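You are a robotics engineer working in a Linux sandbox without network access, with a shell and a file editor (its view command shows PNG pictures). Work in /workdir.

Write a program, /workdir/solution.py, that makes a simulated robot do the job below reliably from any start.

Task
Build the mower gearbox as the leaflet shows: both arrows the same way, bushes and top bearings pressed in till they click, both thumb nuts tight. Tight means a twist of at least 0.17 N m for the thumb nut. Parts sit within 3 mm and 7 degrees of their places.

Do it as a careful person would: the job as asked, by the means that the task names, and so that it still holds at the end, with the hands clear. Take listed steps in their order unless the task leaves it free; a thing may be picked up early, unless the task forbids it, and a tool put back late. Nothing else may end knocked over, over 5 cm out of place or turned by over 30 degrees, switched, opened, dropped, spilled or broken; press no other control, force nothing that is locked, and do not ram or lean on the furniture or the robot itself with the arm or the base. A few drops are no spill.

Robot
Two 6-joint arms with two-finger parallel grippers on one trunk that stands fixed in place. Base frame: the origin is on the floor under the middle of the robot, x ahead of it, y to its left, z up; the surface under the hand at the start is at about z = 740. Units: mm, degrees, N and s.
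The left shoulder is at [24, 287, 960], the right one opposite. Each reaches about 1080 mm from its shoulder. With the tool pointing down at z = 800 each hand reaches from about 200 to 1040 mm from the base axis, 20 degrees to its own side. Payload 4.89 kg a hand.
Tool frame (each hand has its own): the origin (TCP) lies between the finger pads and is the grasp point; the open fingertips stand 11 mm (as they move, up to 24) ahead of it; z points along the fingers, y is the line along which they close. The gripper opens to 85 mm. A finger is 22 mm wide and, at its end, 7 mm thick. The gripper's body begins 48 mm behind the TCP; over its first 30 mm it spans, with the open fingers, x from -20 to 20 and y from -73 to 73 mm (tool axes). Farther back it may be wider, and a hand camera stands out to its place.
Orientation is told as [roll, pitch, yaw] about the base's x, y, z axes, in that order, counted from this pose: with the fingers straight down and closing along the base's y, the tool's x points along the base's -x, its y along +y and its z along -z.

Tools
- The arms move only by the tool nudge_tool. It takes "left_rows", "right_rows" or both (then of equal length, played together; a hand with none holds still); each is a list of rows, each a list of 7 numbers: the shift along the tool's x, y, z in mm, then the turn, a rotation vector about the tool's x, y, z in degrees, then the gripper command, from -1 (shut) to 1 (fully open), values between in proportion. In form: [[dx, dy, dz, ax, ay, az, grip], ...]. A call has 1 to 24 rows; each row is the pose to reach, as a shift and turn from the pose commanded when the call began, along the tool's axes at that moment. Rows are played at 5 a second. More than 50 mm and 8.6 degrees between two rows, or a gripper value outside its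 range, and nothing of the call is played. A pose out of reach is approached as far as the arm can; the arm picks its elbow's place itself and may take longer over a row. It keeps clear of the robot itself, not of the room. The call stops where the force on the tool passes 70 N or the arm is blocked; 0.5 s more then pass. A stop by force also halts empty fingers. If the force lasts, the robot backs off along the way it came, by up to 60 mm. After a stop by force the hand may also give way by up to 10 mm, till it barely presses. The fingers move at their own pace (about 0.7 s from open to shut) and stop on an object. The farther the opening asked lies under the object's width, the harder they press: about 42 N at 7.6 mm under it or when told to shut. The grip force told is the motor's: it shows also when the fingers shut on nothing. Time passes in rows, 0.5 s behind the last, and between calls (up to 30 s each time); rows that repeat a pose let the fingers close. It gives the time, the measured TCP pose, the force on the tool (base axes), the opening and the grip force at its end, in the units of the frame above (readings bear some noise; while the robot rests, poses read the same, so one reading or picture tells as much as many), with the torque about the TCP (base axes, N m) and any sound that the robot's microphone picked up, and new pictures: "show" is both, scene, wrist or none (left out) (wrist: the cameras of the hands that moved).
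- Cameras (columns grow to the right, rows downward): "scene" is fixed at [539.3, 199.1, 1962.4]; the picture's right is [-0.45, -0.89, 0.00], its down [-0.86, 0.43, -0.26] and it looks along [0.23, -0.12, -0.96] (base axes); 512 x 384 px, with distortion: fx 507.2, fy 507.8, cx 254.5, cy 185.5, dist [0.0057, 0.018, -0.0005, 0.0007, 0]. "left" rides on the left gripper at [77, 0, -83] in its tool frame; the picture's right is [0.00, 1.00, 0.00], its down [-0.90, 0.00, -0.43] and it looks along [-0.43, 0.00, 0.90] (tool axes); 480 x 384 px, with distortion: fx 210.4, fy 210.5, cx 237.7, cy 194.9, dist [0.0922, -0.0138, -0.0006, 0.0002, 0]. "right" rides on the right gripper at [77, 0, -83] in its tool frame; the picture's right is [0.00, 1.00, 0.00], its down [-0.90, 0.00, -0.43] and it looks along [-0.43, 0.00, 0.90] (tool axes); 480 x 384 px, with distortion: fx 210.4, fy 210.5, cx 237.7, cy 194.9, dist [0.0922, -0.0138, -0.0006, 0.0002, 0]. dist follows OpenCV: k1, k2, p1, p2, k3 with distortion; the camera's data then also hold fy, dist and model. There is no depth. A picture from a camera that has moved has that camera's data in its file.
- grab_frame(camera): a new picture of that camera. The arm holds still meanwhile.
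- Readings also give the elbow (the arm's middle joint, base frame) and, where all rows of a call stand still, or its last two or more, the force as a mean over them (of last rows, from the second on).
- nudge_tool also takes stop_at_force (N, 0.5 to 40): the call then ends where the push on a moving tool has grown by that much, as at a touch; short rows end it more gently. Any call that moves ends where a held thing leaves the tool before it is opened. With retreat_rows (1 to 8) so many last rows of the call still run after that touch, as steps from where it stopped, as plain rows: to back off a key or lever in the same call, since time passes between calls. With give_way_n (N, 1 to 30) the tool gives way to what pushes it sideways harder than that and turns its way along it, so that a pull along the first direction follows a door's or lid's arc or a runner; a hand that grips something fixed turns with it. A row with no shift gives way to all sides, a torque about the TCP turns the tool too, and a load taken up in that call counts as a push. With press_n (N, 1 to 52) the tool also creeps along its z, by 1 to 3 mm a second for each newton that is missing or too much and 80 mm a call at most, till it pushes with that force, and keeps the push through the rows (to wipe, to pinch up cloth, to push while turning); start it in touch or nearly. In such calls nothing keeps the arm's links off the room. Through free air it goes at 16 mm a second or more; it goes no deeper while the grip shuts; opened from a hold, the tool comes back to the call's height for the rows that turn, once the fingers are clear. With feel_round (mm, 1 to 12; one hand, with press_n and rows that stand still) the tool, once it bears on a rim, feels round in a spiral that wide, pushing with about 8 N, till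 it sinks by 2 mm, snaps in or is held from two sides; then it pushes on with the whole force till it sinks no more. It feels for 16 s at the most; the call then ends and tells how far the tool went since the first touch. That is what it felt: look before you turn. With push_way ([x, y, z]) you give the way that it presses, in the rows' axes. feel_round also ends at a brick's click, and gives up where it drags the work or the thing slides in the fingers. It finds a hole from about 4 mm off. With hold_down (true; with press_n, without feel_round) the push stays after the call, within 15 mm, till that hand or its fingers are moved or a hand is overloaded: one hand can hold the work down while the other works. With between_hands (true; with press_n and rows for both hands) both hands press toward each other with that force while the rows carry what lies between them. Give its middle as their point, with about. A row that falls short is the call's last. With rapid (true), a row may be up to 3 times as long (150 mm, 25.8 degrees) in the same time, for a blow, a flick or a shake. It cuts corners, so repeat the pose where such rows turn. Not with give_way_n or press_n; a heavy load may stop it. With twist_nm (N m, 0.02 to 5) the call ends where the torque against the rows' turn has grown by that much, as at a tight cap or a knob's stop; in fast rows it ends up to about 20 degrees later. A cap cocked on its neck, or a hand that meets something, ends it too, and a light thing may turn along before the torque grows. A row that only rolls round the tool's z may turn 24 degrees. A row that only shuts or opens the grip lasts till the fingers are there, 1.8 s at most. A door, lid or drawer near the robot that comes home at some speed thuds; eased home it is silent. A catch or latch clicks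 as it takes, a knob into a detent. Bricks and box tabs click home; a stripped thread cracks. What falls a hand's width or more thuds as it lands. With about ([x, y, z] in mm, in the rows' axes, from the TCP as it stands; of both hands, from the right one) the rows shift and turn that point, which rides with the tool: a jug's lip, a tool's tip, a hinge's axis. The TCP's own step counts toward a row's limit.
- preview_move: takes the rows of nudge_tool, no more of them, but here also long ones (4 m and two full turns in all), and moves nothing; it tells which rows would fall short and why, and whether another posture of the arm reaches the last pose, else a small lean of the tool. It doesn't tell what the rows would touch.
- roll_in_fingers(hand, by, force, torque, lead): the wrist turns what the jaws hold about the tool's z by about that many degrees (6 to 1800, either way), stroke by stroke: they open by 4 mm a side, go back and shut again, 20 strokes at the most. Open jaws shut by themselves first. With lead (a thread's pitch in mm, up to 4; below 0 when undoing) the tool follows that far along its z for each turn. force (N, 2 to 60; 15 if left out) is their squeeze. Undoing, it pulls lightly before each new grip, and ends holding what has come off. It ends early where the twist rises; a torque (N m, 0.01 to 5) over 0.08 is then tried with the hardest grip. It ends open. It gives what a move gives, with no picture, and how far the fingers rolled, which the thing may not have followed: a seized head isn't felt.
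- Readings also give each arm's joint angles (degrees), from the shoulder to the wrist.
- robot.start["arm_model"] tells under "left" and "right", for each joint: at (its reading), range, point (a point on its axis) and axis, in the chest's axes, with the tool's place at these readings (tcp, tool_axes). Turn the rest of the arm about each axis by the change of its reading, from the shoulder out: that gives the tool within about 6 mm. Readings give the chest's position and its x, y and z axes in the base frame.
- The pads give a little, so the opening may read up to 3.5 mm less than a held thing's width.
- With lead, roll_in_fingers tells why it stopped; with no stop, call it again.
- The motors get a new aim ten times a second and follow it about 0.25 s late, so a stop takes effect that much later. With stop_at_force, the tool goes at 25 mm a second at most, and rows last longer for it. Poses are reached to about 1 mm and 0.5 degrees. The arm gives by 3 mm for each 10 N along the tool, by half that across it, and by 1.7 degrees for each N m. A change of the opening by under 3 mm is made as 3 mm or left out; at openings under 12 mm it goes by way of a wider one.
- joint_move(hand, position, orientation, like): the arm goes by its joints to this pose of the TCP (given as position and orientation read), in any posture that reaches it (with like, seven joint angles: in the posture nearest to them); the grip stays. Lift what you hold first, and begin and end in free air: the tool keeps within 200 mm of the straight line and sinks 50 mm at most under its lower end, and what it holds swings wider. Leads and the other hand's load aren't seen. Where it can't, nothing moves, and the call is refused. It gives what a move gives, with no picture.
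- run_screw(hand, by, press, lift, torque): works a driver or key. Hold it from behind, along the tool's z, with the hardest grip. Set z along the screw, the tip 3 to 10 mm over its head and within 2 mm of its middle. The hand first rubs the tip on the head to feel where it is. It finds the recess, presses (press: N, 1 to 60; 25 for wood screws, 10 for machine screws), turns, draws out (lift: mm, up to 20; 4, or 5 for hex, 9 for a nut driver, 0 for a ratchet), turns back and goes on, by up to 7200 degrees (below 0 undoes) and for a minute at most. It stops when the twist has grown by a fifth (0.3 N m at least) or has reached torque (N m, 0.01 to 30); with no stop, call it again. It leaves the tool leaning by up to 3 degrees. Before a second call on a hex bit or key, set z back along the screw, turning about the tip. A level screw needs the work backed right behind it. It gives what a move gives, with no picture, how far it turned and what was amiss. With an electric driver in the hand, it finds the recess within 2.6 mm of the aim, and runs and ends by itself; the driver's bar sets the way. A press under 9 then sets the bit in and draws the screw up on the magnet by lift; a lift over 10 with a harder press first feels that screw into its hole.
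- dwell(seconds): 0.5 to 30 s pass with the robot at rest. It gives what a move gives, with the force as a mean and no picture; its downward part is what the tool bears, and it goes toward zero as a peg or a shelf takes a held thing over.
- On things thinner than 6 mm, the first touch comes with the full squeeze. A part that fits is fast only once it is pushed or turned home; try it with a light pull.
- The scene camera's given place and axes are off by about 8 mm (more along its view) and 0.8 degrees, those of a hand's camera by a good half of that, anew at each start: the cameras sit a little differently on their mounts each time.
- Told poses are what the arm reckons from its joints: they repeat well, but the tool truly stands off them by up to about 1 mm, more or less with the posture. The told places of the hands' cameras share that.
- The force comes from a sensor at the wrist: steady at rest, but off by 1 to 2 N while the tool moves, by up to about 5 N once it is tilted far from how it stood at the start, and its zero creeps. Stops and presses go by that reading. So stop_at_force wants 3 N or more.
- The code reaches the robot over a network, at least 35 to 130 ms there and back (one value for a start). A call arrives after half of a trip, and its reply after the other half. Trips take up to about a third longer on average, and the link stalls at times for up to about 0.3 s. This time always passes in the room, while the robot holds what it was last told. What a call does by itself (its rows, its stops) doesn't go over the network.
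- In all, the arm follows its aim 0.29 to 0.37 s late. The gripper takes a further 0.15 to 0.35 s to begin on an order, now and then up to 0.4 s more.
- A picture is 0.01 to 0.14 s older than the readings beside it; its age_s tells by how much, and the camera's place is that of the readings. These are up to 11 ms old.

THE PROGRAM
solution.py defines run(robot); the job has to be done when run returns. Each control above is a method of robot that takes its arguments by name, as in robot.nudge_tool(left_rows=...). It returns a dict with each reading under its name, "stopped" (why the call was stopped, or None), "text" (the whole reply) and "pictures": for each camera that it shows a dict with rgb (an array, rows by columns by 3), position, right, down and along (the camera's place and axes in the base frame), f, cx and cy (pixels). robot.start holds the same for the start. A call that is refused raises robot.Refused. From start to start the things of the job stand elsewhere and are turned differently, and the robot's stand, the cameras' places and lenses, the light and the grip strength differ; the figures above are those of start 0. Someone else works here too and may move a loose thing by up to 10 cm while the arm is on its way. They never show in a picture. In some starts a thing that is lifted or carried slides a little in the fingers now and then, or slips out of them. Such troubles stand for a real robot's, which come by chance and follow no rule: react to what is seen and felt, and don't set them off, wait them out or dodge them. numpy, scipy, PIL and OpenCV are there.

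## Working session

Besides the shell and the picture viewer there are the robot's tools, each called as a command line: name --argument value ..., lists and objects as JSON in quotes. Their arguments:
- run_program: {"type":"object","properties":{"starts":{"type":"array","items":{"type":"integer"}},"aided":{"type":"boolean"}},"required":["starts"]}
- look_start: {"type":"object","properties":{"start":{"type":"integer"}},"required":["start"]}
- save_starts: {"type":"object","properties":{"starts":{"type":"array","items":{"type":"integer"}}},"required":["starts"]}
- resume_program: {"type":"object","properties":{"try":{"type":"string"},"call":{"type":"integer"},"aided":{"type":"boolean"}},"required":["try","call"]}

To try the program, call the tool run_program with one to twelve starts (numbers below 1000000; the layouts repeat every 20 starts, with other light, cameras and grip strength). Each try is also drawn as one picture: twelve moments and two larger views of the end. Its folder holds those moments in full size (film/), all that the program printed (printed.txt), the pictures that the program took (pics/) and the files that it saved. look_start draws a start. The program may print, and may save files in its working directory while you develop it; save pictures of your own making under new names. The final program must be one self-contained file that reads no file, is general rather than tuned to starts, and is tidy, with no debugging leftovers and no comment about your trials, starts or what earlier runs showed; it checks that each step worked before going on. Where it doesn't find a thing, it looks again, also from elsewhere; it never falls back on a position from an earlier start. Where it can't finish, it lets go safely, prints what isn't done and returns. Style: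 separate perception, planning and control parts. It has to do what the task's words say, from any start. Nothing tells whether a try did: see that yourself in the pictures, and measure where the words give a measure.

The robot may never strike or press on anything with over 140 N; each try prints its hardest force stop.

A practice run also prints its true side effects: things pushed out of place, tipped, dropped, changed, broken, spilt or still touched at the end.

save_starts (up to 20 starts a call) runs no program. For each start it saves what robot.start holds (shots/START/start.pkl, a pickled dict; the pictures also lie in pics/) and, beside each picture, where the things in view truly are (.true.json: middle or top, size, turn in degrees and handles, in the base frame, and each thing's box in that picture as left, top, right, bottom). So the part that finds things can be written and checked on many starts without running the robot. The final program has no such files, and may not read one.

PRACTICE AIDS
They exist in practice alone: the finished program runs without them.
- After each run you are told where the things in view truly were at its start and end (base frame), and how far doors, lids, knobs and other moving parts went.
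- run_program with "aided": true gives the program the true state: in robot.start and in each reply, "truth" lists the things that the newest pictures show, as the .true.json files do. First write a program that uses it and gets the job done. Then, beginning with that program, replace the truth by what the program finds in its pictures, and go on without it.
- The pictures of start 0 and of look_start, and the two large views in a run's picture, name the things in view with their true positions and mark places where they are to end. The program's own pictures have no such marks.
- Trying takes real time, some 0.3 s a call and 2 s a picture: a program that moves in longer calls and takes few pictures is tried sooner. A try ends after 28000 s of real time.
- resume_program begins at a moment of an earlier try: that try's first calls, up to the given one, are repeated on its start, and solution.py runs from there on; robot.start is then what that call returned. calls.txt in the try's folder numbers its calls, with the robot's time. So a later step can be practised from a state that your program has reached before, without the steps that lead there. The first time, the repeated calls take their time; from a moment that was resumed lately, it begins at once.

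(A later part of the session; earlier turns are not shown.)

```bash
cd /workdir; cat src/16_strays.py; cat dev/near.py; cat dev/log.py
```

```text
# ----------------------------------------------------------------------------------------------
# Perception: parts that have been dropped or moved
# ----------------------------------------------------------------------------------------------

TINTS = {'steel': (-0.45, 0.89), 'bronze': (0.73, -0.68), 'brass': (0.0, -1.0)}


class Change:
    """What is new in a picture, against an earlier one from the same pose."""

    def __init__(self, before, after):
        pixels = np.indices(after.rgb.shape[1::-1]).T
        same = before.project(after.on_level(pixels, BENCH_Z + DECK_TOP)).reshape(pixels.shape)
        old, new = (cv2.GaussianBlur(tones, (0, 0), 1.0) for tones in (before.sample(before.tones(), same), after.tones()))
        new -= np.median(new - old, (0, 1))
        beyond = np.maximum(new - cv2.dilate(old, None), cv2.erode(old, None) - new).max(2)
        self.view, self.news = after, np.clip(beyond / 0.06 - 0.5, 0, 1) * before.clear(same) * (after.mask > 0)

    def at(self, points, blur=0.5):
        return self.view.sample(cv2.GaussianBlur(self.news, (0, 0), blur), self.view.project(points))

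    def favours(self, part, unseen):
        """From -0.4 where a part's silhouette is as it was before, to 0.6 where all of it is new."""
        points = np.concatenate([Outline.circle((0, 0, z), 0.7 * radius, count=10).points for bottom, top, radius in part.kind.tiers
                                 for z in np.linspace(bottom + 1, top - 1, 6)]) @ part.axes.T + part.origin
        return np.where(self.view.sees(points), self.at(points) - 0.4, unseen).mean()


class Ground:
    """Where a stray part can be: on the bench or on what stands there, or upright in one of its perches."""

    def __init__(self, base, supports, leaflet, perches, others, disproved, change):
        self.base, self.leaflet, self.perches, self.others, self.disproved, self.change = base, leaflet, perches, others, disproved, change
        self.studs = np.array([base.point(along) for along in STUDS])
        supports = supports[np.linalg.norm(supports[:, None, :2] - self.studs[:, :2], axis=2).min(1) > 4.5]
        self.heights, self.tree = np.r_[supports[:, 2], BENCH_Z], cKDTree(supports[:, :2])

    def under(self, points):
        nearest = self.tree.query(points[:, :2], 8, distance_upper_bound=5.0)[1]
        return np.c_[points[:, :2], self.heights[nearest].max(1)]

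    def gap(self, point):
        return self.tree.query(point[:2])[0]

    def off_limits(self, point):
        """Whether a place is at the leaflet or beyond what the arms reach."""
        return point[0] > 1100 or abs(point[1]) > 760 or np.linalg.norm((self.leaflet - point)[:, :2], axis=1).min(initial=99) < 15

    def free(self, part):
        at_stud = part.kind not in (DOWEL, NUT) and min(apart(part.foot, stud) for stud in self.studs) < 9
        level = [1, 1, part.kind not in SHAFTS or part.tilt != 0]
        return not (at_stud or self.off_limits(part.foot)) and all(np.linalg.norm((part.middle - other.middle) * level) > 9 for other in self.others)

    def rate(self, sighting):
        """How far a sighting can be trusted. Steel hardly stands out on the gearbox, so there it counts whether it is new."""
        part = sighting.part
        on_base = beside(part.foot, self.base, BASE_HALF) < 8
        like_flange = on_base and beside(part.foot, self.base, COVER_HALF) > 0 and abs(part.tilt - 90) < 8
        novelty = self.change.favours(part, -0.25 * like_flange) if self.change and on_base else -0.25 * like_flange
        like_stain = max(0.35 - sighting.agreement, 0)
        missed = sum(alike(part, other) for other in self.disproved)
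        return sighting.score + novelty - 2 * like_stain - 0.12 * missed - 0.5 * (not self.free(part))


def alike(a, b):
    agreement = a.axes[:, 2] @ b.axes[:, 2]
    return a.kind is b.kind and np.linalg.norm(a.foot - b.foot) < 6 and (abs(agreement) if a.kind.alike_both_ways else agreement) > 0.8


def tint(metal, hues):
    """How far colours are off the wood's, towards a metal's: from about 0 to 1."""
    return np.clip(hues @ np.float32(TINTS[metal]) / 0.35, -0.3, 1)


@lru_cache(maxsize=8)
def picture_tint(view, metal):
    return tint(metal, view.hues(np.indices(view.rgb.shape[1::-1]).T).astype(np.float32))


@lru_cache
def tinted_tiers(kind, standing):
    """The rims of the tiers that show a part's colour. The side of a standing shaft only mirrors the wood."""
    tiers = ((kind.height - 3, kind.height, kind.radius),) if standing and kind in SHAFTS else kind.cores + kind.walls
    return np.array([np.concatenate([Outline.circle((0, 0, z), radius, count=20).points for z in (bottom, top)]) for bottom, top, radius in tiers])


def stands_out(view, part, shifts):
    """For each shift of a part, how well its silhouette matches a patch of its colour in the picture (up to 1)."""
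    rims = tinted_tiers(part.kind, part.tilt == 0) @ part.axes.T + part.origin
    hulls, middle = view.project(rims), rims.mean((0, 1))
    margin = 2 + round(4 * view.focus[0] / np.linalg.norm(middle - view.eye))
    corner = np.floor(np.min(hulls, (0, 1))) - margin
    size = np.ceil(np.max(hulls, (0, 1)) - corner).astype(int) + margin + 1
    cover = np.zeros(size[::-1] * 3, np.uint8)
    for hull in hulls:
        cv2.fillConvexPoly(cover, cv2.convexHull(np.round(3 * (hull - corner) + 1).astype(np.int32)), 255)
    cover = cv2.GaussianBlur(cv2.resize(cover, size, interpolation=cv2.INTER_AREA), (0, 0), 1.0)
    cells = np.argwhere(cv2.distanceTransform((cover < 128).view(np.uint8), cv2.DIST_L2, 3).T < margin)
    cells = cells[view.clear(cells + corner)][::1 + len(cells) * len(shifts) // 100000]
    inside = cover.T[tuple(cells.T)] / 255
    if (inside > 0.5).sum() < 8:
        return np.zeros(len(shifts))
    pixels = cells + corner + (view.project(middle + shifts) - view.project(middle))[:, None]
    tints = view.sample(picture_tint(view, part.kind.metal), pixels)
    return tints @ (inside - inside.mean()) / len(inside) / np.sqrt((inside.var() + 1e-6) * (tints.var(1) + 0.02))


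def weigh(views, part, shifts, blur):
    """The shift of a part that suits the pictures best, by its edges and its silhouette alike."""
    edges, extent = 0.0, 1
    for view in views:
        outline = part.outline(view.eye)
        edges += match(view, outline, shifts, blur)
        extent += max(view.sees(outline.points).sum(), 0.75 * len(outline.points))
    scores = edges / extent + np.mean([stands_out(view, part, shifts) for view in views], 0)
    return Sighting(replace(part, foot=part.foot + shifts[scores.argmax()]), edges[scores.argmax()] / extent, scores.max(), extent)


def rough_sightings(views, kind, tile, ground):
    """For each way that a part can lie on a square of places, where it suits the pictures. The best come first."""
    middle, feet = tile.mean(0), ground.under(tile)
    reach, step = np.ptp(tile[:, 0]), min(20.0, 600.0 / kind.height)
    sightings = [weigh(views, part, level_grid(1, 1.0), 1.5) for part in ground.perches if apart(part.foot, middle) < reach]
    for tilt in kind.rests:
        propped = kind in SHAFTS and tilt % 90
        if not propped or ground.gap(middle) < kind.height / 2 + reach / 2:
            yaws = np.arange(0, 180 if kind.alike_both_ways and tilt == 90 else 360, step) if tilt % 180 else [0.0]
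            sightings += [weigh(views, Part(kind, middle, yaw, tilt), (tile if propped else feet) - middle, 1.5) for yaw in yaws]
    return sorted((sighting for sighting in sightings if ground.free(sighting.part)), key=lambda sighting: -sighting.score)


def settle(views, part, ground):
    """Brings a part's place, and its tilt unless it stands, to where they suit the pictures best."""
    kind = part.kind
    angle = 60 / (kind.height + kind.radius)
    for step in (2.0, 1.0, 1.0, 0.5):
        turns, rises = ([(0, 0), (2, 0), (-2, 0), (0, 1), (0, -1)], (-0.5, 0, 0.5)) if part.tilt % 180 else ([(0, 0)], (0,))
        trials = [Part(kind, part.middle - kind.depth(part.tilt + tilt) * UP, part.yaw + yaw, part.tilt + tilt) for yaw, tilt in np.multiply(turns, angle * step)]
        shifts = np.concatenate([level_grid(step, step / 2) + rise * step * UP for rise in rises])
        best = max((weigh(views, trial, shifts, 0.8) for trial in trials), key=lambda sighting: sighting.score)
        part = best.part
    part.foot[2] = max(part.foot[2], BENCH_Z)
    best.score = ground.rate(best) - 0.3 * (len(views) < 2)
    return best


def spaced(spots, distance, count):
    """The first of the spots that keep this distance from each other."""
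    chosen = []
    for spot in spots:
        if len(chosen) < count and all(apart(spot, other) > distance for other in chosen):
            chosen.append(spot)
    return chosen


def likely_spots(views, kind, ground):
    """Places where the pictures show a speck of a part's colour, or something new."""
    level, spacing = min(kind.radius, kind.height / 2), 8 + kind.radius / 2
    specks = Chart(views, partial(tint, kind.metal), BENCH_Z + level, 7 + 2 * int(kind.radius / 3)).peaks(300, 0.4 + kind.radius / 12)
    specks = [speck for speck in specks if not ground.off_limits(speck) and all(apart(speck, other.foot) > other.kind.radius for other in ground.others)]
    on_base = [speck for speck in specks if beside(speck, ground.base, BASE_HALF) == 0]
    on_bench = [speck for speck in specks if beside(speck, ground.base, BASE_HALF) > 0]
    if ground.change:
        spots = ground.under(ground.base.point(BODY_MIDDLE) + level_grid(180, 4))
        news = ground.change.at(spots + level * UP, 2.5)
        on_base = spaced(spots[np.argsort(-news)[:np.sum(news > 0.25)]], spacing, 7) + on_base
    return spaced(on_bench, spacing, 12) + spaced(on_base, spacing, 9)


def find_strays(views, kind, last, ground):
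    """Searches pictures for a part that was last known to be at a place. Gives the likeliest sightings first."""
    tiles = [np.r_[spot[:2], BENCH_Z] + level_grid(6 + max(kind.radius, kind.height / 2) / 2, 2.0) for spot in likely_spots(views, kind, ground)]
    tiles += [np.r_[last[:2], BENCH_Z] + shift + level_grid(18, 2.0) for shift in level_grid(36, 36)]
    sightings, found = [], []
    for tile in tiles:
        if near := views_on(views, tile.mean(0) + 10 * UP, 4):
            sightings += [settle(near, rough.part, ground) for rough in rough_sightings(near, kind, tile, ground)[:1]]
    for sighting in sorted(sightings, key=lambda sighting: 0.0005 * min(apart(sighting.part.foot, last), 400) - sighting.score):
        if sighting.score > 0.6 and all(apart(sighting.part.foot, other.part.foot) > 10 for other in found):
            found.append(sighting)
    return found


def examine(views, guess, ground):
    """Tells from close pictures how a part lies near a guess.

    Of two ways to lie that fit about equally, the one that explains more edges wins, or else standing upright.
    """
    kind, views, chosen = guess.kind, views_on(views, guess.middle, 4), []
    if not views:
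        return Sighting(guess, 0.0, 0.0)
    for rough in rough_sightings(views, kind, np.r_[guess.foot[:2], BENCH_Z] + level_grid(9, 1.5), ground):
        rivals = [part for part in chosen if part.tilt == rough.part.tilt]
        if len(rivals) < 2 and not any(alike(rough.part, part) for part in rivals):
            chosen.append(rough.part)
    sightings = [settle(views, part, ground) for part in chosen + [guess]]
    most, steadiness = max(sighting.extent for sighting in sightings), 0.1 if kind.cores else 0.03
    return max(sightings, key=lambda each: each.score + (each.agreement - 0.3) * (each.extent / most - 1) + steadiness * (each.part.tilt == 0))

# forced slips near the gearbox; a lost part is skipped
NEAR = dict(p=0.6, kinds=None, due=None, seen=set(), rng=None, far=110)
_lift = Crew.lift
def _lifted(self, arm):
    if NEAR['rng'] is None: NEAR['rng'] = np.random.default_rng(int(abs(self.scene.base.place[0] * 100)))
    rng, key = NEAR['rng'], (len(self.scene.filled), arm.hold.kind.name)
    NEAR['due'] = None
    if key not in NEAR['seen'] and STEP[0] == arm.hold.kind.name and MOUNTING[0] is not None:
        NEAR['seen'].add(key)
        if rng.random() < (NEAR['p'] if NEAR['kinds'] is None else NEAR['kinds'].get(arm.hold.kind.name, 0)): NEAR['due'] = rng.uniform(8, NEAR['far'])
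    return _lift(self, arm)
Crew.lift = _lifted
MOUNTING = [None]
_choose = Job.choose
def _chosen(self, seat):
    MOUNTING[0] = None; r = _choose(self, seat); MOUNTING[0] = self.scene.base.point(seat.along); return r
Job.choose = _chosen
_acall = Arm.call
def _slipping(self, control, **kw):
    key = f'{self.side}_rows'
    if NEAR['due'] is None or not self.hold or control != 'nudge_tool' or 'press_n' in kw or not kw.get('rapid'): return _acall(self, control, **kw)
    rows = kw[key]; place, axes = self.aim
    close = [i for i, r in enumerate(rows) if apart(place + axes @ r[:3], MOUNTING[0]) < NEAR['due']]
    if not close: return _acall(self, control, **kw)
    i, NEAR['due'] = max(close[0] - 1, 0), None
    grip = 2 * (self.hold.width + 7) / 85 - 1
    rows = [list(r) for r in (rows + rows[-1:] * 3)[:i + 4]][:24]
    for r in rows[i:]: r[6] = grip
    _acall(self, control, **{**kw, key: rows})
    self.aim_where_it_is()
    _acall(self, 'nudge_tool', **{key: [[0, 0, 0, 0, 0, 0, -1]] * 2})
    note('FORCED SLIP', self.hold.kind.name, 'foot', self.held_foot, 'w', self.width, 'local', JOB[0].scene.base.local(self.held_foot))
    self.stopped = 'the held thing left the tool'
Arm.call = _slipping
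_att = Job.attempt
def _skipping(self, name, step):
    try: _att(self, name, step)
    except Unfinished as e:
        if name in ('stock-taking', 'base', 'cover') or not hasattr(step, 'args'): raise
        seat = step.args[0]; print('SKIPPED', name, e)
        if seat.kind is BUSH or seat.kind in SHAFTS: raise
        sc = self.scene; sc.loose = [p for p in sc.loose if p not in sc.doubted and not sc.astray(p)]; sc.doubted.clear(); sc.suspected = []
        if not any(p.kind is seat.kind for p in sc.loose) or seat.kind.count > 1: LOST.append(seat.kind)
        if seat not in sc.filled: sc.filled.append(seat)
Job.attempt = _skipping
LOST = []
# slips on the way down into the seat, and forced strokes
NEAR.update(low=0.0, stroke=0.0, force_stroke=False, lowseen=set(), flip=False)
_insert, _lower = Crew.insert, Crew.lower
def _inserted(self, arm, seat, base, yaw):
    if seat not in NEAR['lowseen'] and NEAR['rng'].random() < (NEAR['low'] * (2 if seat.kind in (NUT, COVER) else 1)):
        NEAR['at'] = NEAR['rng'].uniform(THREAD_START + 1 if seat.kind is NUT else seat.height + 3, seat.entries[0] + 9)
    NEAR['lowseen'].add(seat)
    try: return _insert(self, arm, seat, base, yaw)
    finally: NEAR['at'] = None
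Crew.insert = _inserted
def _lowered(self, arm, place, yaw, end, careful):
    if NEAR.get('at'):
        at, NEAR['at'] = NEAR['at'], None
        h = _lower(self, arm, place, yaw, at, careful)
        if h < at + 1:
            arm.set_opening(arm.hold.width + 7); arm.follow([arm.pose.raised(0)] * 2)
            note('FORCED LOW SLIP', arm.hold.kind.name, 'at', h)
            hold = arm.hold; self.scene.lose(hold.kind, arm.held_foot, arm.pose.yaw); self.let_go(arm, hold.opening, 20)
            raise Setback(f'the {hold.kind.name} has slipped out of the fingers (low)')
        return h
    return _lower(self, arm, place, yaw, end, careful)
Crew.lower = _lowered
_misses = Scene.misses
def _missed(self, part):
    key = (len(self.filled), 'stroke')
    if key not in NEAR['seen'] and NEAR['rng'] is not None and (part.tilt or beside(part.foot, self.base, BASE_HALF) < 25) and min(apart(part.foot, self.base.point(a)) for a in HOLES + STUDS) > 8:
        NEAR['seen'].add(key)
        if NEAR['rng'].random() < NEAR['stroke']: note('FORCED STROKE', show(part), self.base.local(part.foot)); return 2
    return _misses(self, part)
Scene.misses = _missed


import pickle, time, traceback
np.set_printoptions(suppress=True, precision=2, linewidth=200, legacy='1.25')
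LOG, NOTES, CLOCK, CALLS, TAG, TRUTH = [], open('notes.txt', 'w'), [0.0], [0], [None], [None]
def note(*a): print(f'[{CALLS[0]} {CLOCK[0]:.0f}]', *a, file=NOTES, flush=True)
_print = print
def print(*a, **k):
    _print(*a, **k)
    if 'file' not in k: note('PRINT', *a)
def show(p): return p and f'{p.kind.name} {p.foot.round(1)} yaw {p.yaw:.0f} tilt {p.tilt:.0f}'
def _logged(self):
    r = self.robot.grab_frame(camera=self.side); CALLS[0] += 1; TRUTH[0] = r.get('truth')
    v = View(r['pictures'][self.side], self.camera, self.position, self.axes, self.width)
    LOG.append(dict(call=CALLS[0], side=self.side, pic={**r['pictures'][self.side], 'rgb': cv2.imencode('.png', np.asarray(r['pictures'][self.side]['rgb']))[1]}, truth=r.get('truth'), position=self.position, axes=self.axes, width=self.width, error=self.camera.error, wood=self.camera.wood,
                    hold=self.hold and (self.hold.kind.name, self.hold.middle, self.hold.tilt), step=STEP[0], tag=TAG[0]))
    if self.hold and r.get('truth'):
        t = [t for t in r['truth'] if self.hold.kind.name in t['name']]
        if t:
            t = min(t, key=lambda t: np.linalg.norm(np.array(t['centre']) - self.held_foot))
            off = (np.array(t['centre']) - self.held_foot - self.hold.kind.height / 2 * UP) @ attitude(self.pose.yaw)
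            if np.linalg.norm(off) < 20: note('   truth in hand', t['name'], off, 'tilt', t['tilt'], 'SLID' * bool(np.linalg.norm(off) > 2.2 or t['tilt'] > 2))
    return v
Arm.look = _logged
STEP = ['']
_call = Arm.call
def _called(self, control, **kw):
    f = getattr(self.robot, control)
    class R:
        Refused = self.robot.Refused
    def g(**kw):
        r = f(**kw); CALLS[0] += 1; CLOCK[0] = r['clock']; self.reply = r
        heard = re.findall(r'heard: (.*)', r['text'])
        if heard or (r['stopped'] and 'as was asked' not in r['stopped']) or 'feel_round' in kw or control != 'nudge_tool':
            note('   !!', self.side, control, r[self.side + '_position'], r[self.side + '_wrist_force'], r[self.side + '_grip_width'], heard, (r['stopped'] or '').replace('; the commanded pose is now the measured one', '')[:130], re.findall(r'fingers rolled.*', r['text']))
        return r
    real, self.robot = self.robot, R
    setattr(R, control, g)
    try: _call(self, control, **kw)
    finally: self.robot = real
Arm.call = _called
def traced(owner, name, tell):
    f = owner[name] if isinstance(owner, dict) else getattr(owner, name)
    def g(*a, **k):
        r = f(*a, **k)
        try: note(*tell(r, *a, **k))
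        except Exception as e: note('trace fail', name, e)
        return r
    if isinstance(owner, dict): owner[name] = g
    else: setattr(owner, name, g)
def truth_near(kind, p):
    t = [t for t in TRUTH[0] or [] if kind.name in t['name']]
    t = t and min(t, key=lambda t: apart(t['centre'], p))
    return t and (t['centre'], t['tilt'])
traced(globals(), 'locate_part', lambda r, v, kind, guess, *a: ('  locate', kind.name, r, 'moved', r is not None and r - guess))
traced(globals(), 'find_strays', lambda r, v, kind, last, g: ('  strays', kind.name, len(v), 'last', last, [(show(s.part), round(s.agreement, 2), round(s.score, 2)) for s in r[:3]]))
traced(globals(), 'examine', lambda r, v, guess, g: ('  examined', len(v), show(r.part), round(r.agreement, 2), round(r.score, 2), 'truth', truth_near(guess.kind, guess.foot)))
traced(globals(), 'track_rack', lambda r, v, rack: ('  rack', r, rack))
_lb = locate_body
def locate_body(views, o, guess, spread=4.0, swing=2.0, heights=(0.0,)):
    r = _lb(views, o, guess, spread, swing, heights)
    if len(heights) == 1 and STEP[0] != 'stock-taking': note('  body', r[0].place, round(r[0].yaw, 2), 'moved', r[0].place - guess.place, round(r[0].yaw - guess.yaw, 2), round(r[1].share, 2), r[1].count)
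    return r
traced(globals(), 'calibrate', lambda r, views, g: ('calibrated', r, views[0].camera.error))
traced(Crew, 'pick', lambda r, c, arm, hold, foot, yaw: ('  picked', arm.side, hold.kind.name, 'yaw', round(yaw), 'tilt', hold.tilt, 'lean', round(hold.lean), 'w', arm.width, arm.force, 'tips', round(arm.hold.tips, 1)))
traced(Crew, 'lower', lambda r, c, arm, place, yaw, end, *a: ('  lowered', round(r, 1), 'end', round(end, 1), 'yaw', round(yaw), 'F', arm.force, 'w', arm.width))
traced(Crew, 'bear_on', lambda r, c, arm, *a: ('  bears', round(r, 2), 'F', arm.force, 'w', arm.width))
traced(Crew, 'press', lambda r, c, arm, *a: ('  pressed', r, round(arm.tips_z - BENCH_Z, 2), 'F', arm.force, 'w', arm.width))
traced(Crew, 'slide', lambda r, c, frame, grasp, shift: ('  slid', grasp.arm.side, shift, 'along', grasp.along, 'tilt', grasp.hold.tilt, r))
traced(Crew, 'stroke', lambda r, c, arm, start, shift: ('  stroked', arm.side, 'from', start.position, round(start.yaw), start.tilt, 'wanted', shift, 'made', r))
traced(Crew, 'set_down', lambda r, c, arm, spot, yaw: ('  set down', spot, round(yaw), round(arm.pose.tilt)))
traced(Scout, 'add_missing', lambda r, s, views: ('  noted', len(views), 'missing', [k.name for k in s.scene.missing()], 'cover', s.scene.cover, 'rack', s.scene.rack, 'leaflet', s.scene.leaflet, [(p.kind.name, p.foot[:2].round().tolist()) for p in s.scene.loose]))
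def save_state(self, name=None):
    sc = self.scene; fr = lambda f: f and (f.place, f.yaw)
    state = dict(scene=dict(base=fr(sc.base), cover=fr(sc.cover), rack=fr(sc.rack), leaflet=sc.leaflet, covered=sc.covered),
                 loose=[(p.kind.name, p.foot, p.yaw, p.tilt) for p in sc.loose], filled=len(sc.filled), step=STEP[0], call=CALLS[0],
                 arms=[(a.camera.error, a.camera.wood, a.opening, a.parked) for a in self.arms])
    STATES.append(state)
STATES = []
_attempt = Job.attempt
def _attempted(self, name, step):
    STEP[0] = name; note('STEP', name, 'cpu', round(time.process_time())); JOB[0] = self
    save_state(self)
    if STOP_AT and name == STOP_AT: raise Unfinished('dev stop')
    return _attempt(self, name, step)
Job.attempt = _attempted
_sp = Scout.search_part
def _searched(self, part):
    save_state(JOB[0]); STATES[-1]['search'] = (part.kind.name, part.foot, self.scene.loose.index(part))
    return _sp(self, part)
Scout.search_part = _searched
JOB = [None]
STOP_AT = None
MAIN = [run]
def run(robot):
    try: MAIN[0](robot)
    except Exception: print(traceback.format_exc()[-900:])
    finally:
        print('clock', CLOCK[0], 'cpu', round(time.process_time()))
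        pickle.dump(LOG, open('log.pkl', 'wb')); pickle.dump(STATES, open('states.pkl', 'wb'))
_exc_print = print
def print(*a, **k):
    import sys
    e = sys.exc_info()[1]
    if 'file' not in k and e is not None and not isinstance(e, (Setback, Unfinished)): _exc_print('BUG', traceback.format_exc()[-1200:])
    _exc_print(*a, **k)
_ref = Scout.take_reference
def _reffed(self, arm, yaw):
    _ref(self, arm, yaw); REF[0] = CALLS[0]
Scout.take_reference = _reffed
REF = [None]
_chg = Scout.change
def _changed(self):
    r = _chg(self)
    if r: STATES[-1]['change'] = (REF[0], CALLS[0])
    return r
Scout.change = _changed
```

```bash
cd /workdir; cat src/14_parts.py; sed -n '/^class Chart/,/^def /p' src/10_view.py src/12_base.py; cat dev/mock.py | head -80
```

```text
# ----------------------------------------------------------------------------------------------
# Perception: the round parts
# ----------------------------------------------------------------------------------------------

HUES = {'steel': np.linspace((-0.3, 0.45), (-0.1, 0.24), 12),
        'bronze': np.linspace((0.38, -0.35), (-0.14, 0.1), 24),
        'brass': np.r_[np.linspace((0.12, -0.66), (-0.14, -0.33), 12), np.linspace((-0.14, -0.33), (-0.29, 0.08), 12)]}


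def hidden_by_tiers(points, eye, tiers):
    """Which points lie behind a stack of cylinders on the z axis."""
    ray = eye - points
    rise = np.where(np.abs(ray[:, 2]) < 1e-6, 1e-6, ray[:, 2])
    closest = -(points[:, :2] * ray[:, :2]).sum(1) / np.maximum((ray[:, :2] ** 2).sum(1), 1e-9)
    hidden = np.zeros(len(points), bool)
    for bottom, top, radius in tiers:
        ends = np.clip(np.sort([(bottom + 0.2 - points[:, 2]) / rise, (top - 0.2 - points[:, 2]) / rise], 0), 0, 1)
        nearest = points[:, :2] + np.clip(closest, *ends)[:, None] * ray[:, :2]
        hidden |= (ends[1] > ends[0]) & (np.linalg.norm(nearest, axis=1) < radius - 0.1)
    return hidden


def part_outline(kind, eye):
    """A part's edges as seen from eye, in its own frame: the origin at its foot, z along its axis."""
    def rim(z, radius, sign=0):
        return Outline.circle((0, 0, z), radius, sign, int(np.clip(3.2 * radius, 20, 48)))

    edges = [rim(z, radius) for z, radius in kind.rims + kind.lower_rims * bool(eye[2] < kind.height)]
    off_axis, towards = np.hypot(eye[0], eye[1]), np.degrees(np.arctan2(eye[1], eye[0]))
    slant = off_axis / np.linalg.norm(eye - kind.height / 2 * UP)
    for bottom, top, radius in kind.walls:
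        if off_axis > 1.5 * radius and (top - bottom) * slant > 2.5:
            for side in (-1, 1):
                foot = radius * heading(towards + side * np.degrees(np.arccos(radius / off_axis)))
                edges.append(Outline.line(foot + (bottom + 0.5) * UP, foot + (top - 0.5) * UP, 0, 2.0 / slant))
    outline = Outline.join(edges)
    solids = [(bottom + 0.5, top - 0.8, radius - 0.1) for bottom, top, radius in kind.walls] + list(kind.cores)
    outline = outline.only(~hidden_by_tiers(outline.points, eye, solids))
    if kind.bore and not -0.3 * off_axis < eye[2] < kind.height + 0.3 * off_axis:
        radius, mouth = kind.bore
        outline = Outline.join([outline, rim(kind.height - mouth, radius, 1) if eye[2] > 0 else rim(mouth, radius, -1)])
    return outline


def face_outline(kind):
    """The edges of a part's top face, which are its sharpest ones."""
    return Outline.join([Outline.circle((0, 0, kind.height), radius, sign) for radius, sign in zip(kind.face, (int(kind in RINGS), 0))])


def locate_part(view, kind, guess, spread):
    """Finds an upright part within so many mm of a guess at its foot. Gives the foot, or None."""
    face = face_outline(kind)
    for blur, step in ((1.5, 1.0), (0.8, 0.4)):
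        shifts = level_grid(spread, step)
        guess, spread = guess + shifts[match(view, face.placed(guess), shifts, blur).argmax()], 1.6
    fit = fit_outline([view], lambda *_: face, lambda values: (np.r_[values, guess[2]], np.eye(3)), guess[:2], [3, 3], (1.25, 1.0))
    foot = np.r_[fit.values, guess[2]]
    agreement = match(view, face.placed(foot), np.zeros((1, 3)), 0.8)[0] / len(face.points)
    return foot if agreement > 0.4 and agreement + weigh([view], Part(kind, foot), level_grid(1, 0.5), 0.8).score > 1.25 else None


class Overhead:
    """A picture laid out on a level, one cell to the mm, where circles on that level can be searched for."""

    def __init__(self, view, z):
        half = round(1.15 * (view.eye[2] - z))
        line = np.arange(-half, half + 1.0)
        self.points = np.stack(np.broadcast_arrays(view.eye[0] + line[:, None], view.eye[1] + line[None], z), -1)
        self.pixels = view.project(self.points)
        self.edges = edge_field(view.sample(view.tones(), self.pixels), 0.8) * view.clear(self.pixels)[..., None]

    def circles(self, radius, dark=False):
        """Per cell, how much the picture shows a circle round it (up to 1), or else a dark disc."""
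        line = np.arange(-int(radius) - 2, int(radius) + 3.0)
        x, y = np.meshgrid(line, line)
        band, angle = np.exp(-0.5 * ((np.hypot(x, y) - radius) / 0.6) ** 2), np.arctan2(y, x) * (1 if dark else 2)
        kernels = [(band * wave(angle) / band.sum()).astype(np.float32) for wave in (np.cos, np.sin)]
        return sum(cv2.filter2D(self.edges[..., k + 2 * (not dark)], -1, kernel) for k, kernel in enumerate(kernels))

    def peaks(self, scores, least):
        chosen = (scores == maximum_filter(scores, 9)) & (scores > least)
        return list(zip(scores[chosen], self.points[chosen]))


@dataclass(eq=False)
class Part:
    """A part as it stands or lies. Its foot is the point under its middle, as low as its lowest point."""
    kind: Kind
    foot: np.ndarray
    yaw: float = 0.0
    tilt: float = 0.0

    @property
    def axes(self):
        return attitude(self.yaw, self.tilt)

    @property
    def middle(self):
        return self.foot + self.kind.depth(self.tilt) * UP

    @property
    def origin(self):
        return self.middle - self.kind.height / 2 * self.axes[:, 2]

    def settle_as(self, seen):
        """Takes over a pose that was seen. A nut's ends look alike, so it is taken to point as it did."""
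        reverse = self.kind is NUT and seen.axes[:, 2] @ self.axes[:, 2] < -0.5
        self.foot, self.yaw, self.tilt = seen.foot, seen.yaw + 180 * reverse, 180 - seen.tilt if reverse else seen.tilt

    def outline(self, eye):
        axes, origin = self.axes, self.origin
        return part_outline(self.kind, (eye - origin) @ axes).placed(origin, axes)


@dataclass
class Sighting:
    """How well a part explains the pictures."""
    part: Part
    agreement: float      # the share of its outline that lies on edges
    score: float
    extent: float = 0.0   # how many points of its outline are in sight


def looks_like(views, points, metal):
    """A score for the points being of this metal. Glints wash colours out, so the warmest picture counts."""
    warmest = min((np.median(view.hues(view.project(points)), 0) for view in views), key=lambda hue: hue[1])
    return max(10 - 130 * np.linalg.norm(HUES[metal] - warmest, axis=1).min(), -16)


def level_faces(kind):
    """Circles on those upper faces of a part that are wide enough to show its colour: height, radius."""
    top = [(kind.height, np.mean(kind.face))] * (kind is not DOWEL)
    return top + [(z, 20) for _, z, radius in kind.tiers if radius >= 25]


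def views_on(views, point, count):
    """The nearest views that show a point."""
    return sorted((view for view in views if view.sees(point + level_grid(6, 6)).mean() > 0.7), key=lambda view: apart(view.eye, point))[:count]


def try_shifts(views, part, shifts, blur):
    """The shift of a part that suits the pictures' edges best."""
    outlines = [part.outline(view.eye) for view in views]
    sums = sum(match(view, outline, shifts, blur) for view, outline in zip(views, outlines))
    visible = sum(view.sees(outline.points).sum() for view, outline in zip(views, outlines))
    return Sighting(replace(part, foot=part.foot + shifts[sums.argmax()]), sums.max() / max(visible, 1), (sums.max() - 0.42 * visible) / len(views))


def judge(views, part):
    """Tries an upright part within 3 mm of its place, by its edges and its colour."""
    views = views_on(views, part.foot + part.kind.height * UP, 4)
    if not views:
        return Sighting(part, 0.0, -100.0)
    sighting = try_shifts(views, part, level_grid(3, 1.0), 0.8)
    for z, radius in level_faces(part.kind):
        sighting.score += looks_like(views, Outline.circle(sighting.part.foot + z * UP, radius).points, part.kind.metal)
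    return sighting


def overlap(a, b):
    return apart(a.foot, b.foot) < a.kind.radius + b.kind.radius - 3


def find_rings(views):
    """Searches pictures for upright parts by their dark bores. Gives, for each place, a sighting of every kind."""
    spots = []
    for view in views:
        level = Overhead(view, BENCH_Z + 18)
        wide = level.circles(5.3, True) + np.max([level.circles(radius) for radius in (9, 11, 12)], 0)
        narrow = level.circles(3.9, True) + np.maximum(level.circles(6.2), level.circles(12))
        spots += [(score, point, view) for score, point in level.peaks(np.maximum(wide, narrow), 1.25)]
    places, tried = [], []
    for _, point, view in sorted(spots, key=lambda spot: -spot[0]):
        if all(apart(point, other) > 8 for other in tried):
            tried.append(point)
            tops = [view.on_level(view.project(point), BENCH_Z + kind.height - kind.bore[1])[0] for kind in RINGS]
            sightings = [judge(views, Part(kind, np.r_[top[:2], BENCH_Z])) for kind, top in zip(RINGS, tops)]
            places.append(sorted(sightings, key=lambda sighting: -sighting.score))
    found = []
    for place in sorted(places, key=lambda place: -place[0].score):
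        best = place[0]
        if best.agreement > 0.45 and best.score > 12 and not any(overlap(best.part, other[0].part) for other in found):
            found.append(place)
    return found


def identify(places, kinds):
    """Shares the places out among the kinds that are wanted, one for each entry. Gives the sightings that hold up."""
    if not places or not kinds:
        return []
    table = [[next(sighting for sighting in place if sighting.part.kind is kind) for kind in kinds] for place in places]
    rows, columns = linear_sum_assignment([[max(sighting.score, 0) for sighting in row] for row in table], maximize=True)
    chosen = [(table[row][column], places[row][0]) for row, column in zip(rows, columns)]
    return [sighting for sighting, best in chosen if sighting.agreement > 0.45 and sighting.score > max(8, best.score - 25)]


def rack_outline(_eye):
    a, b = RACK_HALF
    return Outline.join([Outline.polygon([(-a, -b), (a, -b), (a, b), (-a, b)], RACK_TOP)] + [Outline.circle((x, 0, RACK_TOP), 6.3, count=12) for x in RACK_HOLES])


def find_rack(views):
    """Searches pictures for the block with the three shafts. Gives its frame, x towards the long shaft, or None."""
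    tops = np.array([(x, 0, RACK_FLOOR + seat.kind.height) for x, seat in zip(RACK_HOLES, SHAFT_SEATS)])

    def grey_tops(near, points):
        """How grey the least grey of the three tops is, for each set of them."""
        pixels = [view.project(points) for view in near]
        seen = np.array([view.clear(each) for view, each in zip(near, pixels)])
        grey = np.array([shine(view.hues(each)) for view, each in zip(near, pixels)])
        return ((grey * seen).sum(0) / np.maximum(seen.sum(0), 1)).min(-1)

    found = []
    for spot in Chart(views, shine, BENCH_Z + tops[1, 2], 5).peaks(12):
        near = best_views(views, spot + RACK_TOP * UP, 6)
        frames = [Frame(spot, yaw) for yaw in np.arange(0.0, 360.0, 3.0)]
        greys = grey_tops(near, np.array([tops @ frame.axes.T + spot for frame in frames])) if near else [0]
        if max(greys) > 0.15:
            frame, fit = locate_body(near[:3], rack_outline, frames[np.argmax(greys)], 5.0, 4.0)
            if fit.share > 0.6:
                turned = [Frame(np.r_[frame.place[:2], BENCH_Z], frame.yaw + turn) for turn in (0, 180)]
                found += [(fit.share + grey_tops(near, tops @ each.axes.T + each.place), each) for each in turned]
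    return max(found, key=lambda pair: pair[0])[1] if found else None


def track_rack(views, rack):
    """Finds the rack again after it may have been pushed aside. Gives its frame, or None."""
    near = best_views(views, rack.point(0, 0, RACK_TOP), 3)
    if not near:
        return None
    frame, fit = locate_body(near, rack_outline, rack, 105.0, 8.0)
    return Frame(np.r_[frame.place[:2], BENCH_Z], frame.yaw) if fit.share > 0.55 and fit.count > 60 else None


def find_leaflet(views, base):
    """Gives the ends of the leaflet's lower edge, the right one first, or None."""
    chart = Chart(views, greyness, BENCH_Z)
    cells = np.stack(np.broadcast_arrays(chart.XS[:, None], chart.YS[None], BENCH_Z), -1)
    on_base = (np.abs(base.local(cells)[..., :2] - [BODY_MIDDLE, 0]) < [135, 62]).all(-1)
    paper = (chart.values > 0.5) & (cells[..., 0] > 940) & (np.abs(cells[..., 1]) < 640) & ~on_base
    count, labels, stats, _ = cv2.connectedComponentsWithStats(cv2.morphologyEx(paper.astype(np.uint8), cv2.MORPH_OPEN, np.ones((3, 3), np.uint8)))
    if count < 2 or stats[1:, cv2.CC_STAT_AREA].max() < 400:
        return None
    hull = cv2.convexHull(chart.places(labels == 1 + stats[1:, cv2.CC_STAT_AREA].argmax()).astype(np.float32))[:, 0].astype(float)
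    hull = cv2.approxPolyDP(hull.astype(np.float32), 4.0, True)[:, 0].astype(float)
    left, right = max(zip(hull, np.roll(hull, -1, 0)), key=lambda edge: edge[0][1] - edge[1][1])
    return np.r_[right, BENCH_Z], np.r_[left, BENCH_Z]


def gearbox_outline(eye, filled, covered):
    """The edges of the gearbox as far as it is built, in the base's frame."""
    taken = {seat.along for seat in filled if (seat.height > DECK_TOP + COVER_SHOULDER) == covered and seat.kind.bore}
    edges = [base_outline(eye, taken, covered)]
    if covered:
        edges.append(cover_outline(eye - DECK_TOP * UP, taken).placed(DECK_TOP * UP))
    for along in taken:
        seat = max((seat for seat in filled if seat.along == along and seat.kind.bore), key=lambda seat: seat.height)
        if seat.kind in (BUSH, DOWEL, NUT, BEARING):
            edges.append(face_outline(seat.kind).placed(np.array([along, 0, seat.height])))
    return Outline.join(edges)


class Chart:
    """A tint that pictures show, laid out over the bench and averaged over those pictures."""
    STEP = 3.0
    XS, YS = np.arange(500.0, 1230.0, STEP), np.arange(-820.0, 820.0, STEP)

    def __init__(self, views, tint, z, speck=0):
        """With speck, only what stands out within a square of so many cells is kept."""
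        points = np.stack(np.broadcast_arrays(self.XS[:, None], self.YS[None], z), -1)
        total, weights = np.zeros(points.shape[:2]), np.zeros(points.shape[:2])
        for view in views:
            steep = (view.eye[2] - z) / np.linalg.norm(points - view.eye, axis=-1)
            near, layer = steep > 0.55, np.zeros(steep.shape, np.float32)
            pixels = view.project(points[near])
            layer[near] = tint(view.hues(pixels))
            if speck:
                layer = cv2.morphologyEx(layer, cv2.MORPH_TOPHAT, np.ones((speck, speck), np.uint8))
            weight = view.clear(pixels) * steep[near] ** (2 if speck else 6)
            total[near] += weight * layer[near]
            weights[near] += weight
        self.seen = weights > 1e-3
        self.values = (total / (weights + (0.5 if speck else 1e-6))).astype(np.float32)

    def places(self, chosen):
        rows, columns = np.nonzero(chosen)
        return np.c_[self.XS[rows], self.YS[columns]]

    def peaks(self, count, blur=0.8):
        """The places on the bench under the chart's highest spots."""
        scores = cv2.GaussianBlur(self.values, (0, 0), blur)
        chosen = (scores == maximum_filter(scores, 5)) & (scores > 0.03) & (self.XS[:, None] > BENCH_FRONT)
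        return [np.r_[place, BENCH_Z] for place in self.places(chosen)[np.argsort(-scores[chosen])[:count]]]

    def oblongs(self, half_length, half_width, count=3):
        """The middles and headings where the chart is most like a lone oblong of this size."""
        signed = np.where(self.seen, self.values - 0.5, 0).astype(np.float32)
        line = np.arange(-50, 51) * self.STEP
        yaws, scores = np.arange(0.0, 180.0, 4.0), []
        for yaw in yaws:
            x, y = line[:, None], line[None]
            c, s, _ = heading(yaw)
            outside = np.maximum(np.abs(c * x + s * y) - half_length, np.abs(c * y - s * x) - half_width)
            inner, rim = outside < 0, (outside > 6) & (outside < 20)
            scores.append(cv2.filter2D(signed, -1, (inner / inner.sum() - rim / rim.sum()).astype(np.float32), borderType=cv2.BORDER_CONSTANT))
        best, turned = np.max(scores, 0), np.argmax(scores, 0)
        rows, columns = np.nonzero((best == maximum_filter(best, 31)) & (best > 0.4))
        order = np.argsort(-best[rows, columns])[:count]
        return [(np.array([self.XS[r], self.YS[c], BENCH_Z]), yaws[turned[r, c]]) for r, c in zip(rows[order], columns[order])]


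def greyness(hues):
exec(open('/workdir/dev/per.py').read())
import traceback
NAMES={'bronze bush':BUSH,'hollow dowel':DOWEL,'gear spacer':SPACER,'large gear':LARGE_GEAR,'double gear':DOUBLE_GEAR,'small gear':SMALL_GEAR,'top bearing':BEARING,'belt pulley':PULLEY,'thumb nut':NUT}
class Robot:
    class Refused(Exception): pass
    def __init__(s,n):
        s.start=pickle.load(open(f'/workdir/shots/{n%20}/start.pkl','rb')); s.clock=0
        s.P={h:np.array(s.start[h+'_position'],float) for h in('left','right')}; s.R={h:TOOL_DOWN.copy() for h in s.P}; s.w={h:85. for h in s.P}; s.want=22
    def reply(s,stopped=None,text=''):
        r=dict(stopped=stopped,text=text,clock=s.clock)
        for h in s.P:
            r[h+'_position']=s.P[h]; r[h+'_orientation']=Rotation.from_matrix(s.R[h]@TOOL_DOWN).as_euler('xyz',degrees=True); r[h+'_wrist_force']=r[h+'_moment']=[0,0,0]; r[h+'_grip_width']=s.w[h]
        return r
    def nudge_tool(s,left_rows=None,right_rows=None,rapid=False,press_n=None,**k):
        h='left' if left_rows else 'right'; rows=np.array(left_rows or right_rows); assert len(rows)<=24
        prev=np.zeros(7); m=3 if rapid else 1
        arm=s.job.arms[h=='right']
        for r in rows:
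            assert np.linalg.norm(r[:3]-prev[:3])<=50*m,'step'
            assert np.degrees((Rotation.from_rotvec(prev[3:6],degrees=True).inv()*Rotation.from_rotvec(r[3:6],degrees=True)).magnitude())<=8.6*m,'turn'
            prev=r
        s.P[h]=s.P[h]+s.R[h]@r[:3]; s.R[h]=s.R[h]@Rotation.from_rotvec(r[3:6],degrees=True).as_matrix()
        s.w[h]=(r[6]+1)*42.5 if r[6]>-1 else s.want; s.clock+=len(rows)/5+.6
        return s.reply(text='heard: snap' if press_n else '')
    def roll_in_fingers(s,hand,**k):
        s.w[hand]=34; s.P[hand]=s.P[hand]-6.2*UP; s.clock+=160; return s.reply('the twist at the wrist rose to the torque asked for')
def stock(self):
    th={}
    for f in glob.glob(f'/workdir/shots/{N%20}/pics/*.true.json'):
        for t in json.load(open(f))['things']: th.setdefault((t['name'],round(t['centre'][0]/5),round(t['centre'][1]/5)),t)
    sc=self.scene; g=lambda n:[t for t in th.values() if t['name']==n]
    def fr(t): return Frame(np.r_[t['centre'][:2],740.]+6*heading(t['yaw']+180),t['yaw']+180)
    sc.base=fr(g('gearbox base')[0]); sc.cover=fr(g('gearbox cover')[0])
    L=np.r_[g('long shaft')[0]['centre'][:2],740.]; S=min((np.r_[t['centre'][:2],740.] for t in g('short shaft')),key=lambda p:apart(p,L))
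    sc.rack=Frame(S,np.degrees(np.arctan2(*(L-S)[1::-1])))
    sc.loose=[Part(seat.kind, sc.rack.point(RACK_HOLES[k], 0, RACK_FLOOR)) for k, seat in enumerate(SHAFT_SEATS)]
    sc.loose+=[Part(NAMES[t['name']],np.r_[t['centre'][:2],740.]) for t in th.values() if t['name'] in NAMES]
    sc.leaflet=(np.array([1085.,-200,740]),np.array([1075.,250,740]))
    rng=np.random.default_rng(N)
    for k in sc.missing():
        while True:
            p=np.array([rng.uniform(615,1000),rng.uniform(-450,200),740])
            if np.linalg.norm((sc.obstacles()-p)[:,:2],axis=1).min()>k.radius+22: break
        sc.loose.append(Part(k,p))
Scout.take_stock=stock
Arm.look=lambda s:None
Scout.confirm_part=lambda s,part,g:s.crew.go(g.arm,g.look,g.hold.opening)
def measure(s,body,arm,pose,opening=None): s.crew.go(arm,pose,opening); s.measured_by=arm; return getattr(s.scene,body.name)
Scout.measure=measure
EV=[]
_c=Crew.close_on
def close_on(s,arm,hold,foot,yaw):
    arm.robot.want=hold.width; EV.append(f'{arm.side[0]}{int(hold.width)}'+(f'/{int(hold.tilt)}' if hold.tilt else '')); _c(s,arm,hold,foot,yaw)
Crew.close_on=close_on
_s=Crew.set_down
def sd(s,*a): EV[-1]+='*'; _s(s,*a)
Crew.set_down=sd
_l=Crew.lower
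Crew.lower=lambda s,arm,place,yaw,end,c:_l(s,arm,place,yaw,end+4.5 if end>0 else 0,c)
_b=Crew.bear_on
Crew.bear_on=lambda s,*a:_b(s,*a)*0
_sl=Crew.slide
def sl(s,f,g,shift): r=_sl(s,f,g,shift); EV[-1]+=str(shift[:2].astype(int)); return r
Crew.slide=sl
_i=Job.__init__
def init(s,robot): _i(s,robot); robot.job=s
Job.__init__=init
for N in map(int,sys.argv[1:]) if __name__=='__main__' and 'NOMAIN' not in globals() else []:
    t0=time.time(); EV.clear(); r=Robot(N); print('==',N,end=' ')
    try: run(r)
    except Exception: print(traceback.format_exc()[-700:])
    print('  ',' '.join(EV),'clock',round(r.clock),'cpu',round(time.time()-t0))
```

```bash
cd /workdir; grep -n "blocked\|force on the tool\|held up" runs/030_start9/notes.txt | head -12; cat dev/wy.py; cat dev/per.py | head -50
```

```text
269:[1830 3749]    !! left nudge_tool [838.2, 568.4, 1001.6] [1.3, -0.6, -1.6] 33.6 [] stopped in row 7 (left hand): the arm was blocked []
270:[1831 3751]    !! left nudge_tool [849.5, 550.5, 1006.0] [0.7, 0.5, -1.9] 33.6 [] stopped in row 4 (left hand): the arm was blocked (forearm on something outside) []
271:[1832 3752]    !! left nudge_tool [868.9, 552.6, 1008.4] [0.8, 0.0, -1.8] 33.6 [] stopped in row 5 (left hand): the arm was blocked []
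272:[1832 3752] PRINT spacer: the left arm is held up on its way
274:[1844 3779]    !! left nudge_tool [999.3, 592.5, 860.4] [-0.5, 0.1, -4.4] 85.2 [] stopped in row 5 (left hand): the arm was blocked []
275:[1845 3780]    !! left nudge_tool [1000.9, 583.1, 856.1] [-1.0, 0.3, -4.2] 85.2 [] stopped in row 4 (left hand): the arm was blocked []
276:[1846 3781]    !! left nudge_tool [1000.8, 579.5, 852.7] [-1.0, 0.3, -4.4] 85.2 [] stopped in row 4 (left hand): the arm was blocked (forearm on something outside) []
277:[1846 3781] PRINT spacer: the left arm is held up on its way
278:[1847 3782]    !! left nudge_tool [1002.1, 579.6, 877.6] [-0.7, 0.1, -4.1] 85.2 [] stopped in row 3 (left hand): the arm was blocked []
279:[1848 3784]    !! left nudge_tool [983.5, 573.1, 995.0] [-0.8, 0.0, -3.3] 85.2 [] stopped in row 7 (left hand): the arm was blocked []
280:[1849 3786]    !! left nudge_tool [960.7, 567.5, 997.7] [-0.3, 0.0, -3.5] 85.2 [] stopped in row 5 (left hand): the arm was blocked []
281:[1849 3786] PRINT spacer: the left arm is held up on its way
import sys
msrc=open('/workdir/dev/mock.py').read().split('\n',1)[1]
exec(open('/workdir/dev/per.py').read())
NOMAIN=1
exec(msrc)
Y=[]
_f=Arm.follow
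def fol(s,poses,**k):
    for p in poses: w=s.reach.wrist(p); Y.append((w[:,1].min(),w[:,1].max()))
    return _f(s,poses,**k)
Arm.follow=fol
N=0; r=Robot(0); job=Job(r)
for arm in job.arms:
    for sh in SURVEY_SHIFTS:
        w=np.array([arm.reach.wrist(p) for p in survey_poses(arm,sh)]); print(arm.side,sh,w[...,1].min().round(),w[...,1].max().round())
for N in range(20):
    th=[t for f in glob.glob(f'/workdir/shots/{N}/pics/*.true.json') for t in json.load(open(f))['things']]
    ys=[t['centre'][1] for t in th]; Y.clear()
    import io,contextlib
    with contextlib.redirect_stdout(io.StringIO()): run(Robot(N))
    print(N,'parts',min(ys),max(ys),'base',[t['centre'][1] for t in th if 'base' in t['name']][0],'wrist',np.min(Y).round(),np.max(Y).round())
import glob,pickle,time,json,sys
src=''.join(open(f).read() for f in sorted(glob.glob('/workdir/src/*.py')))
exec(compile(src,'/workdir/tmp/all.py','exec')); open('/workdir/tmp/all.py','w').write(src)
np.set_printoptions(suppress=True, precision=2, linewidth=200)
def load(run):
    L=pickle.load(open(f'/workdir/runs/{run}/log.pkl','rb')); cams={'left':Camera(),'right':Camera()}; out=[]
    for t,c,r,last in L:
        if c=='scene': continue
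        R=Rotation.from_euler('xyz',last[c+'_orientation'],degrees=True).as_matrix()@TOOL_DOWN
        v=View(r['pictures'][c],cams[c],np.array(last[c+'_position']),R,last[c+'_grip_width']); v.tag=t; v.side=c; v.truth=r.get('truth'); out.append(v)
    return out,cams
def draw(v,outlines,f=2,box=None,mask=False):
    im=v.rgb[:,:,::-1].copy()
    if mask: im[v.clear<.5]=im[v.clear<.5]*0.6+np.array([100,0,0])
    im=cv2.resize(im,None,fx=f,fy=f,interpolation=cv2.INTER_CUBIC)
    for o in outlines:
        for u in v.project(o.points): cv2.circle(im,tuple(np.round((u+.5)*f*16-8).astype(int).tolist()),12,(0,255,0),-1,cv2.LINE_AA,4)
    if box is not None:
        c,r=box; c=v.project(np.array(c,float)); im=cv2.getRectSubPix(im,(int(2*r*f),int(2*r*f)),tuple((c*f).tolist()))
    return im
def sheet(ims,n,path='/workdir/tmp/a.png'):
    ims=list(ims); ims+=[ims[0]*0]*(-len(ims)%n); cv2.imwrite(path,np.vstack([np.hstack(ims[i:i+n]) for i in range(0,len(ims),n)]))
STARTS='21 22 23 24 25 26 29 30 32 33 36 39'.split()
def loadcal(s):
    vs,cams=load('020_start'+str(s)); c=pickle.load(open(f'/workdir/tmp/cal/{s}.pkl','rb'))
    for h in cams: cams[h].error,cams[h].wood=c[h][:2]
    for v in vs: v.mount(v.camera.error)
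    th={}
    for v in vs:
        for t in (v.truth or []): th[(t['name'],tuple(t['centre']))]=t
    for f in glob.glob(f'/workdir/shots/{int(s)%20}/pics/*.true.json'):
        for t in json.load(open(f))['things']: th[(t['name'],tuple(t['centre']))]=t
    return vs,cams,Frame(c['left'][2],c['left'][3]),list(th.values())
def load2(run):
    L=pickle.load(open(f'/workdir/runs/{run}/log.pkl','rb')); cams={'left':Camera(),'right':Camera()}; out=[]
    for e in L:
        c=cams[e['side']]; c.error,c.wood=e['error'],e['wood']
    for e in L:
        pic=dict(e['pic']); pic['rgb']=cv2.imdecode(pic['rgb'],1)
        v=View(pic,cams[e['side']],e['position'],e['axes'],e['width'])
        for k in ('call','side','truth','step','hold'): setattr(v,k,e[k])
        v.tag=e.get('tag'); out.append(v)
    return out,cams
```

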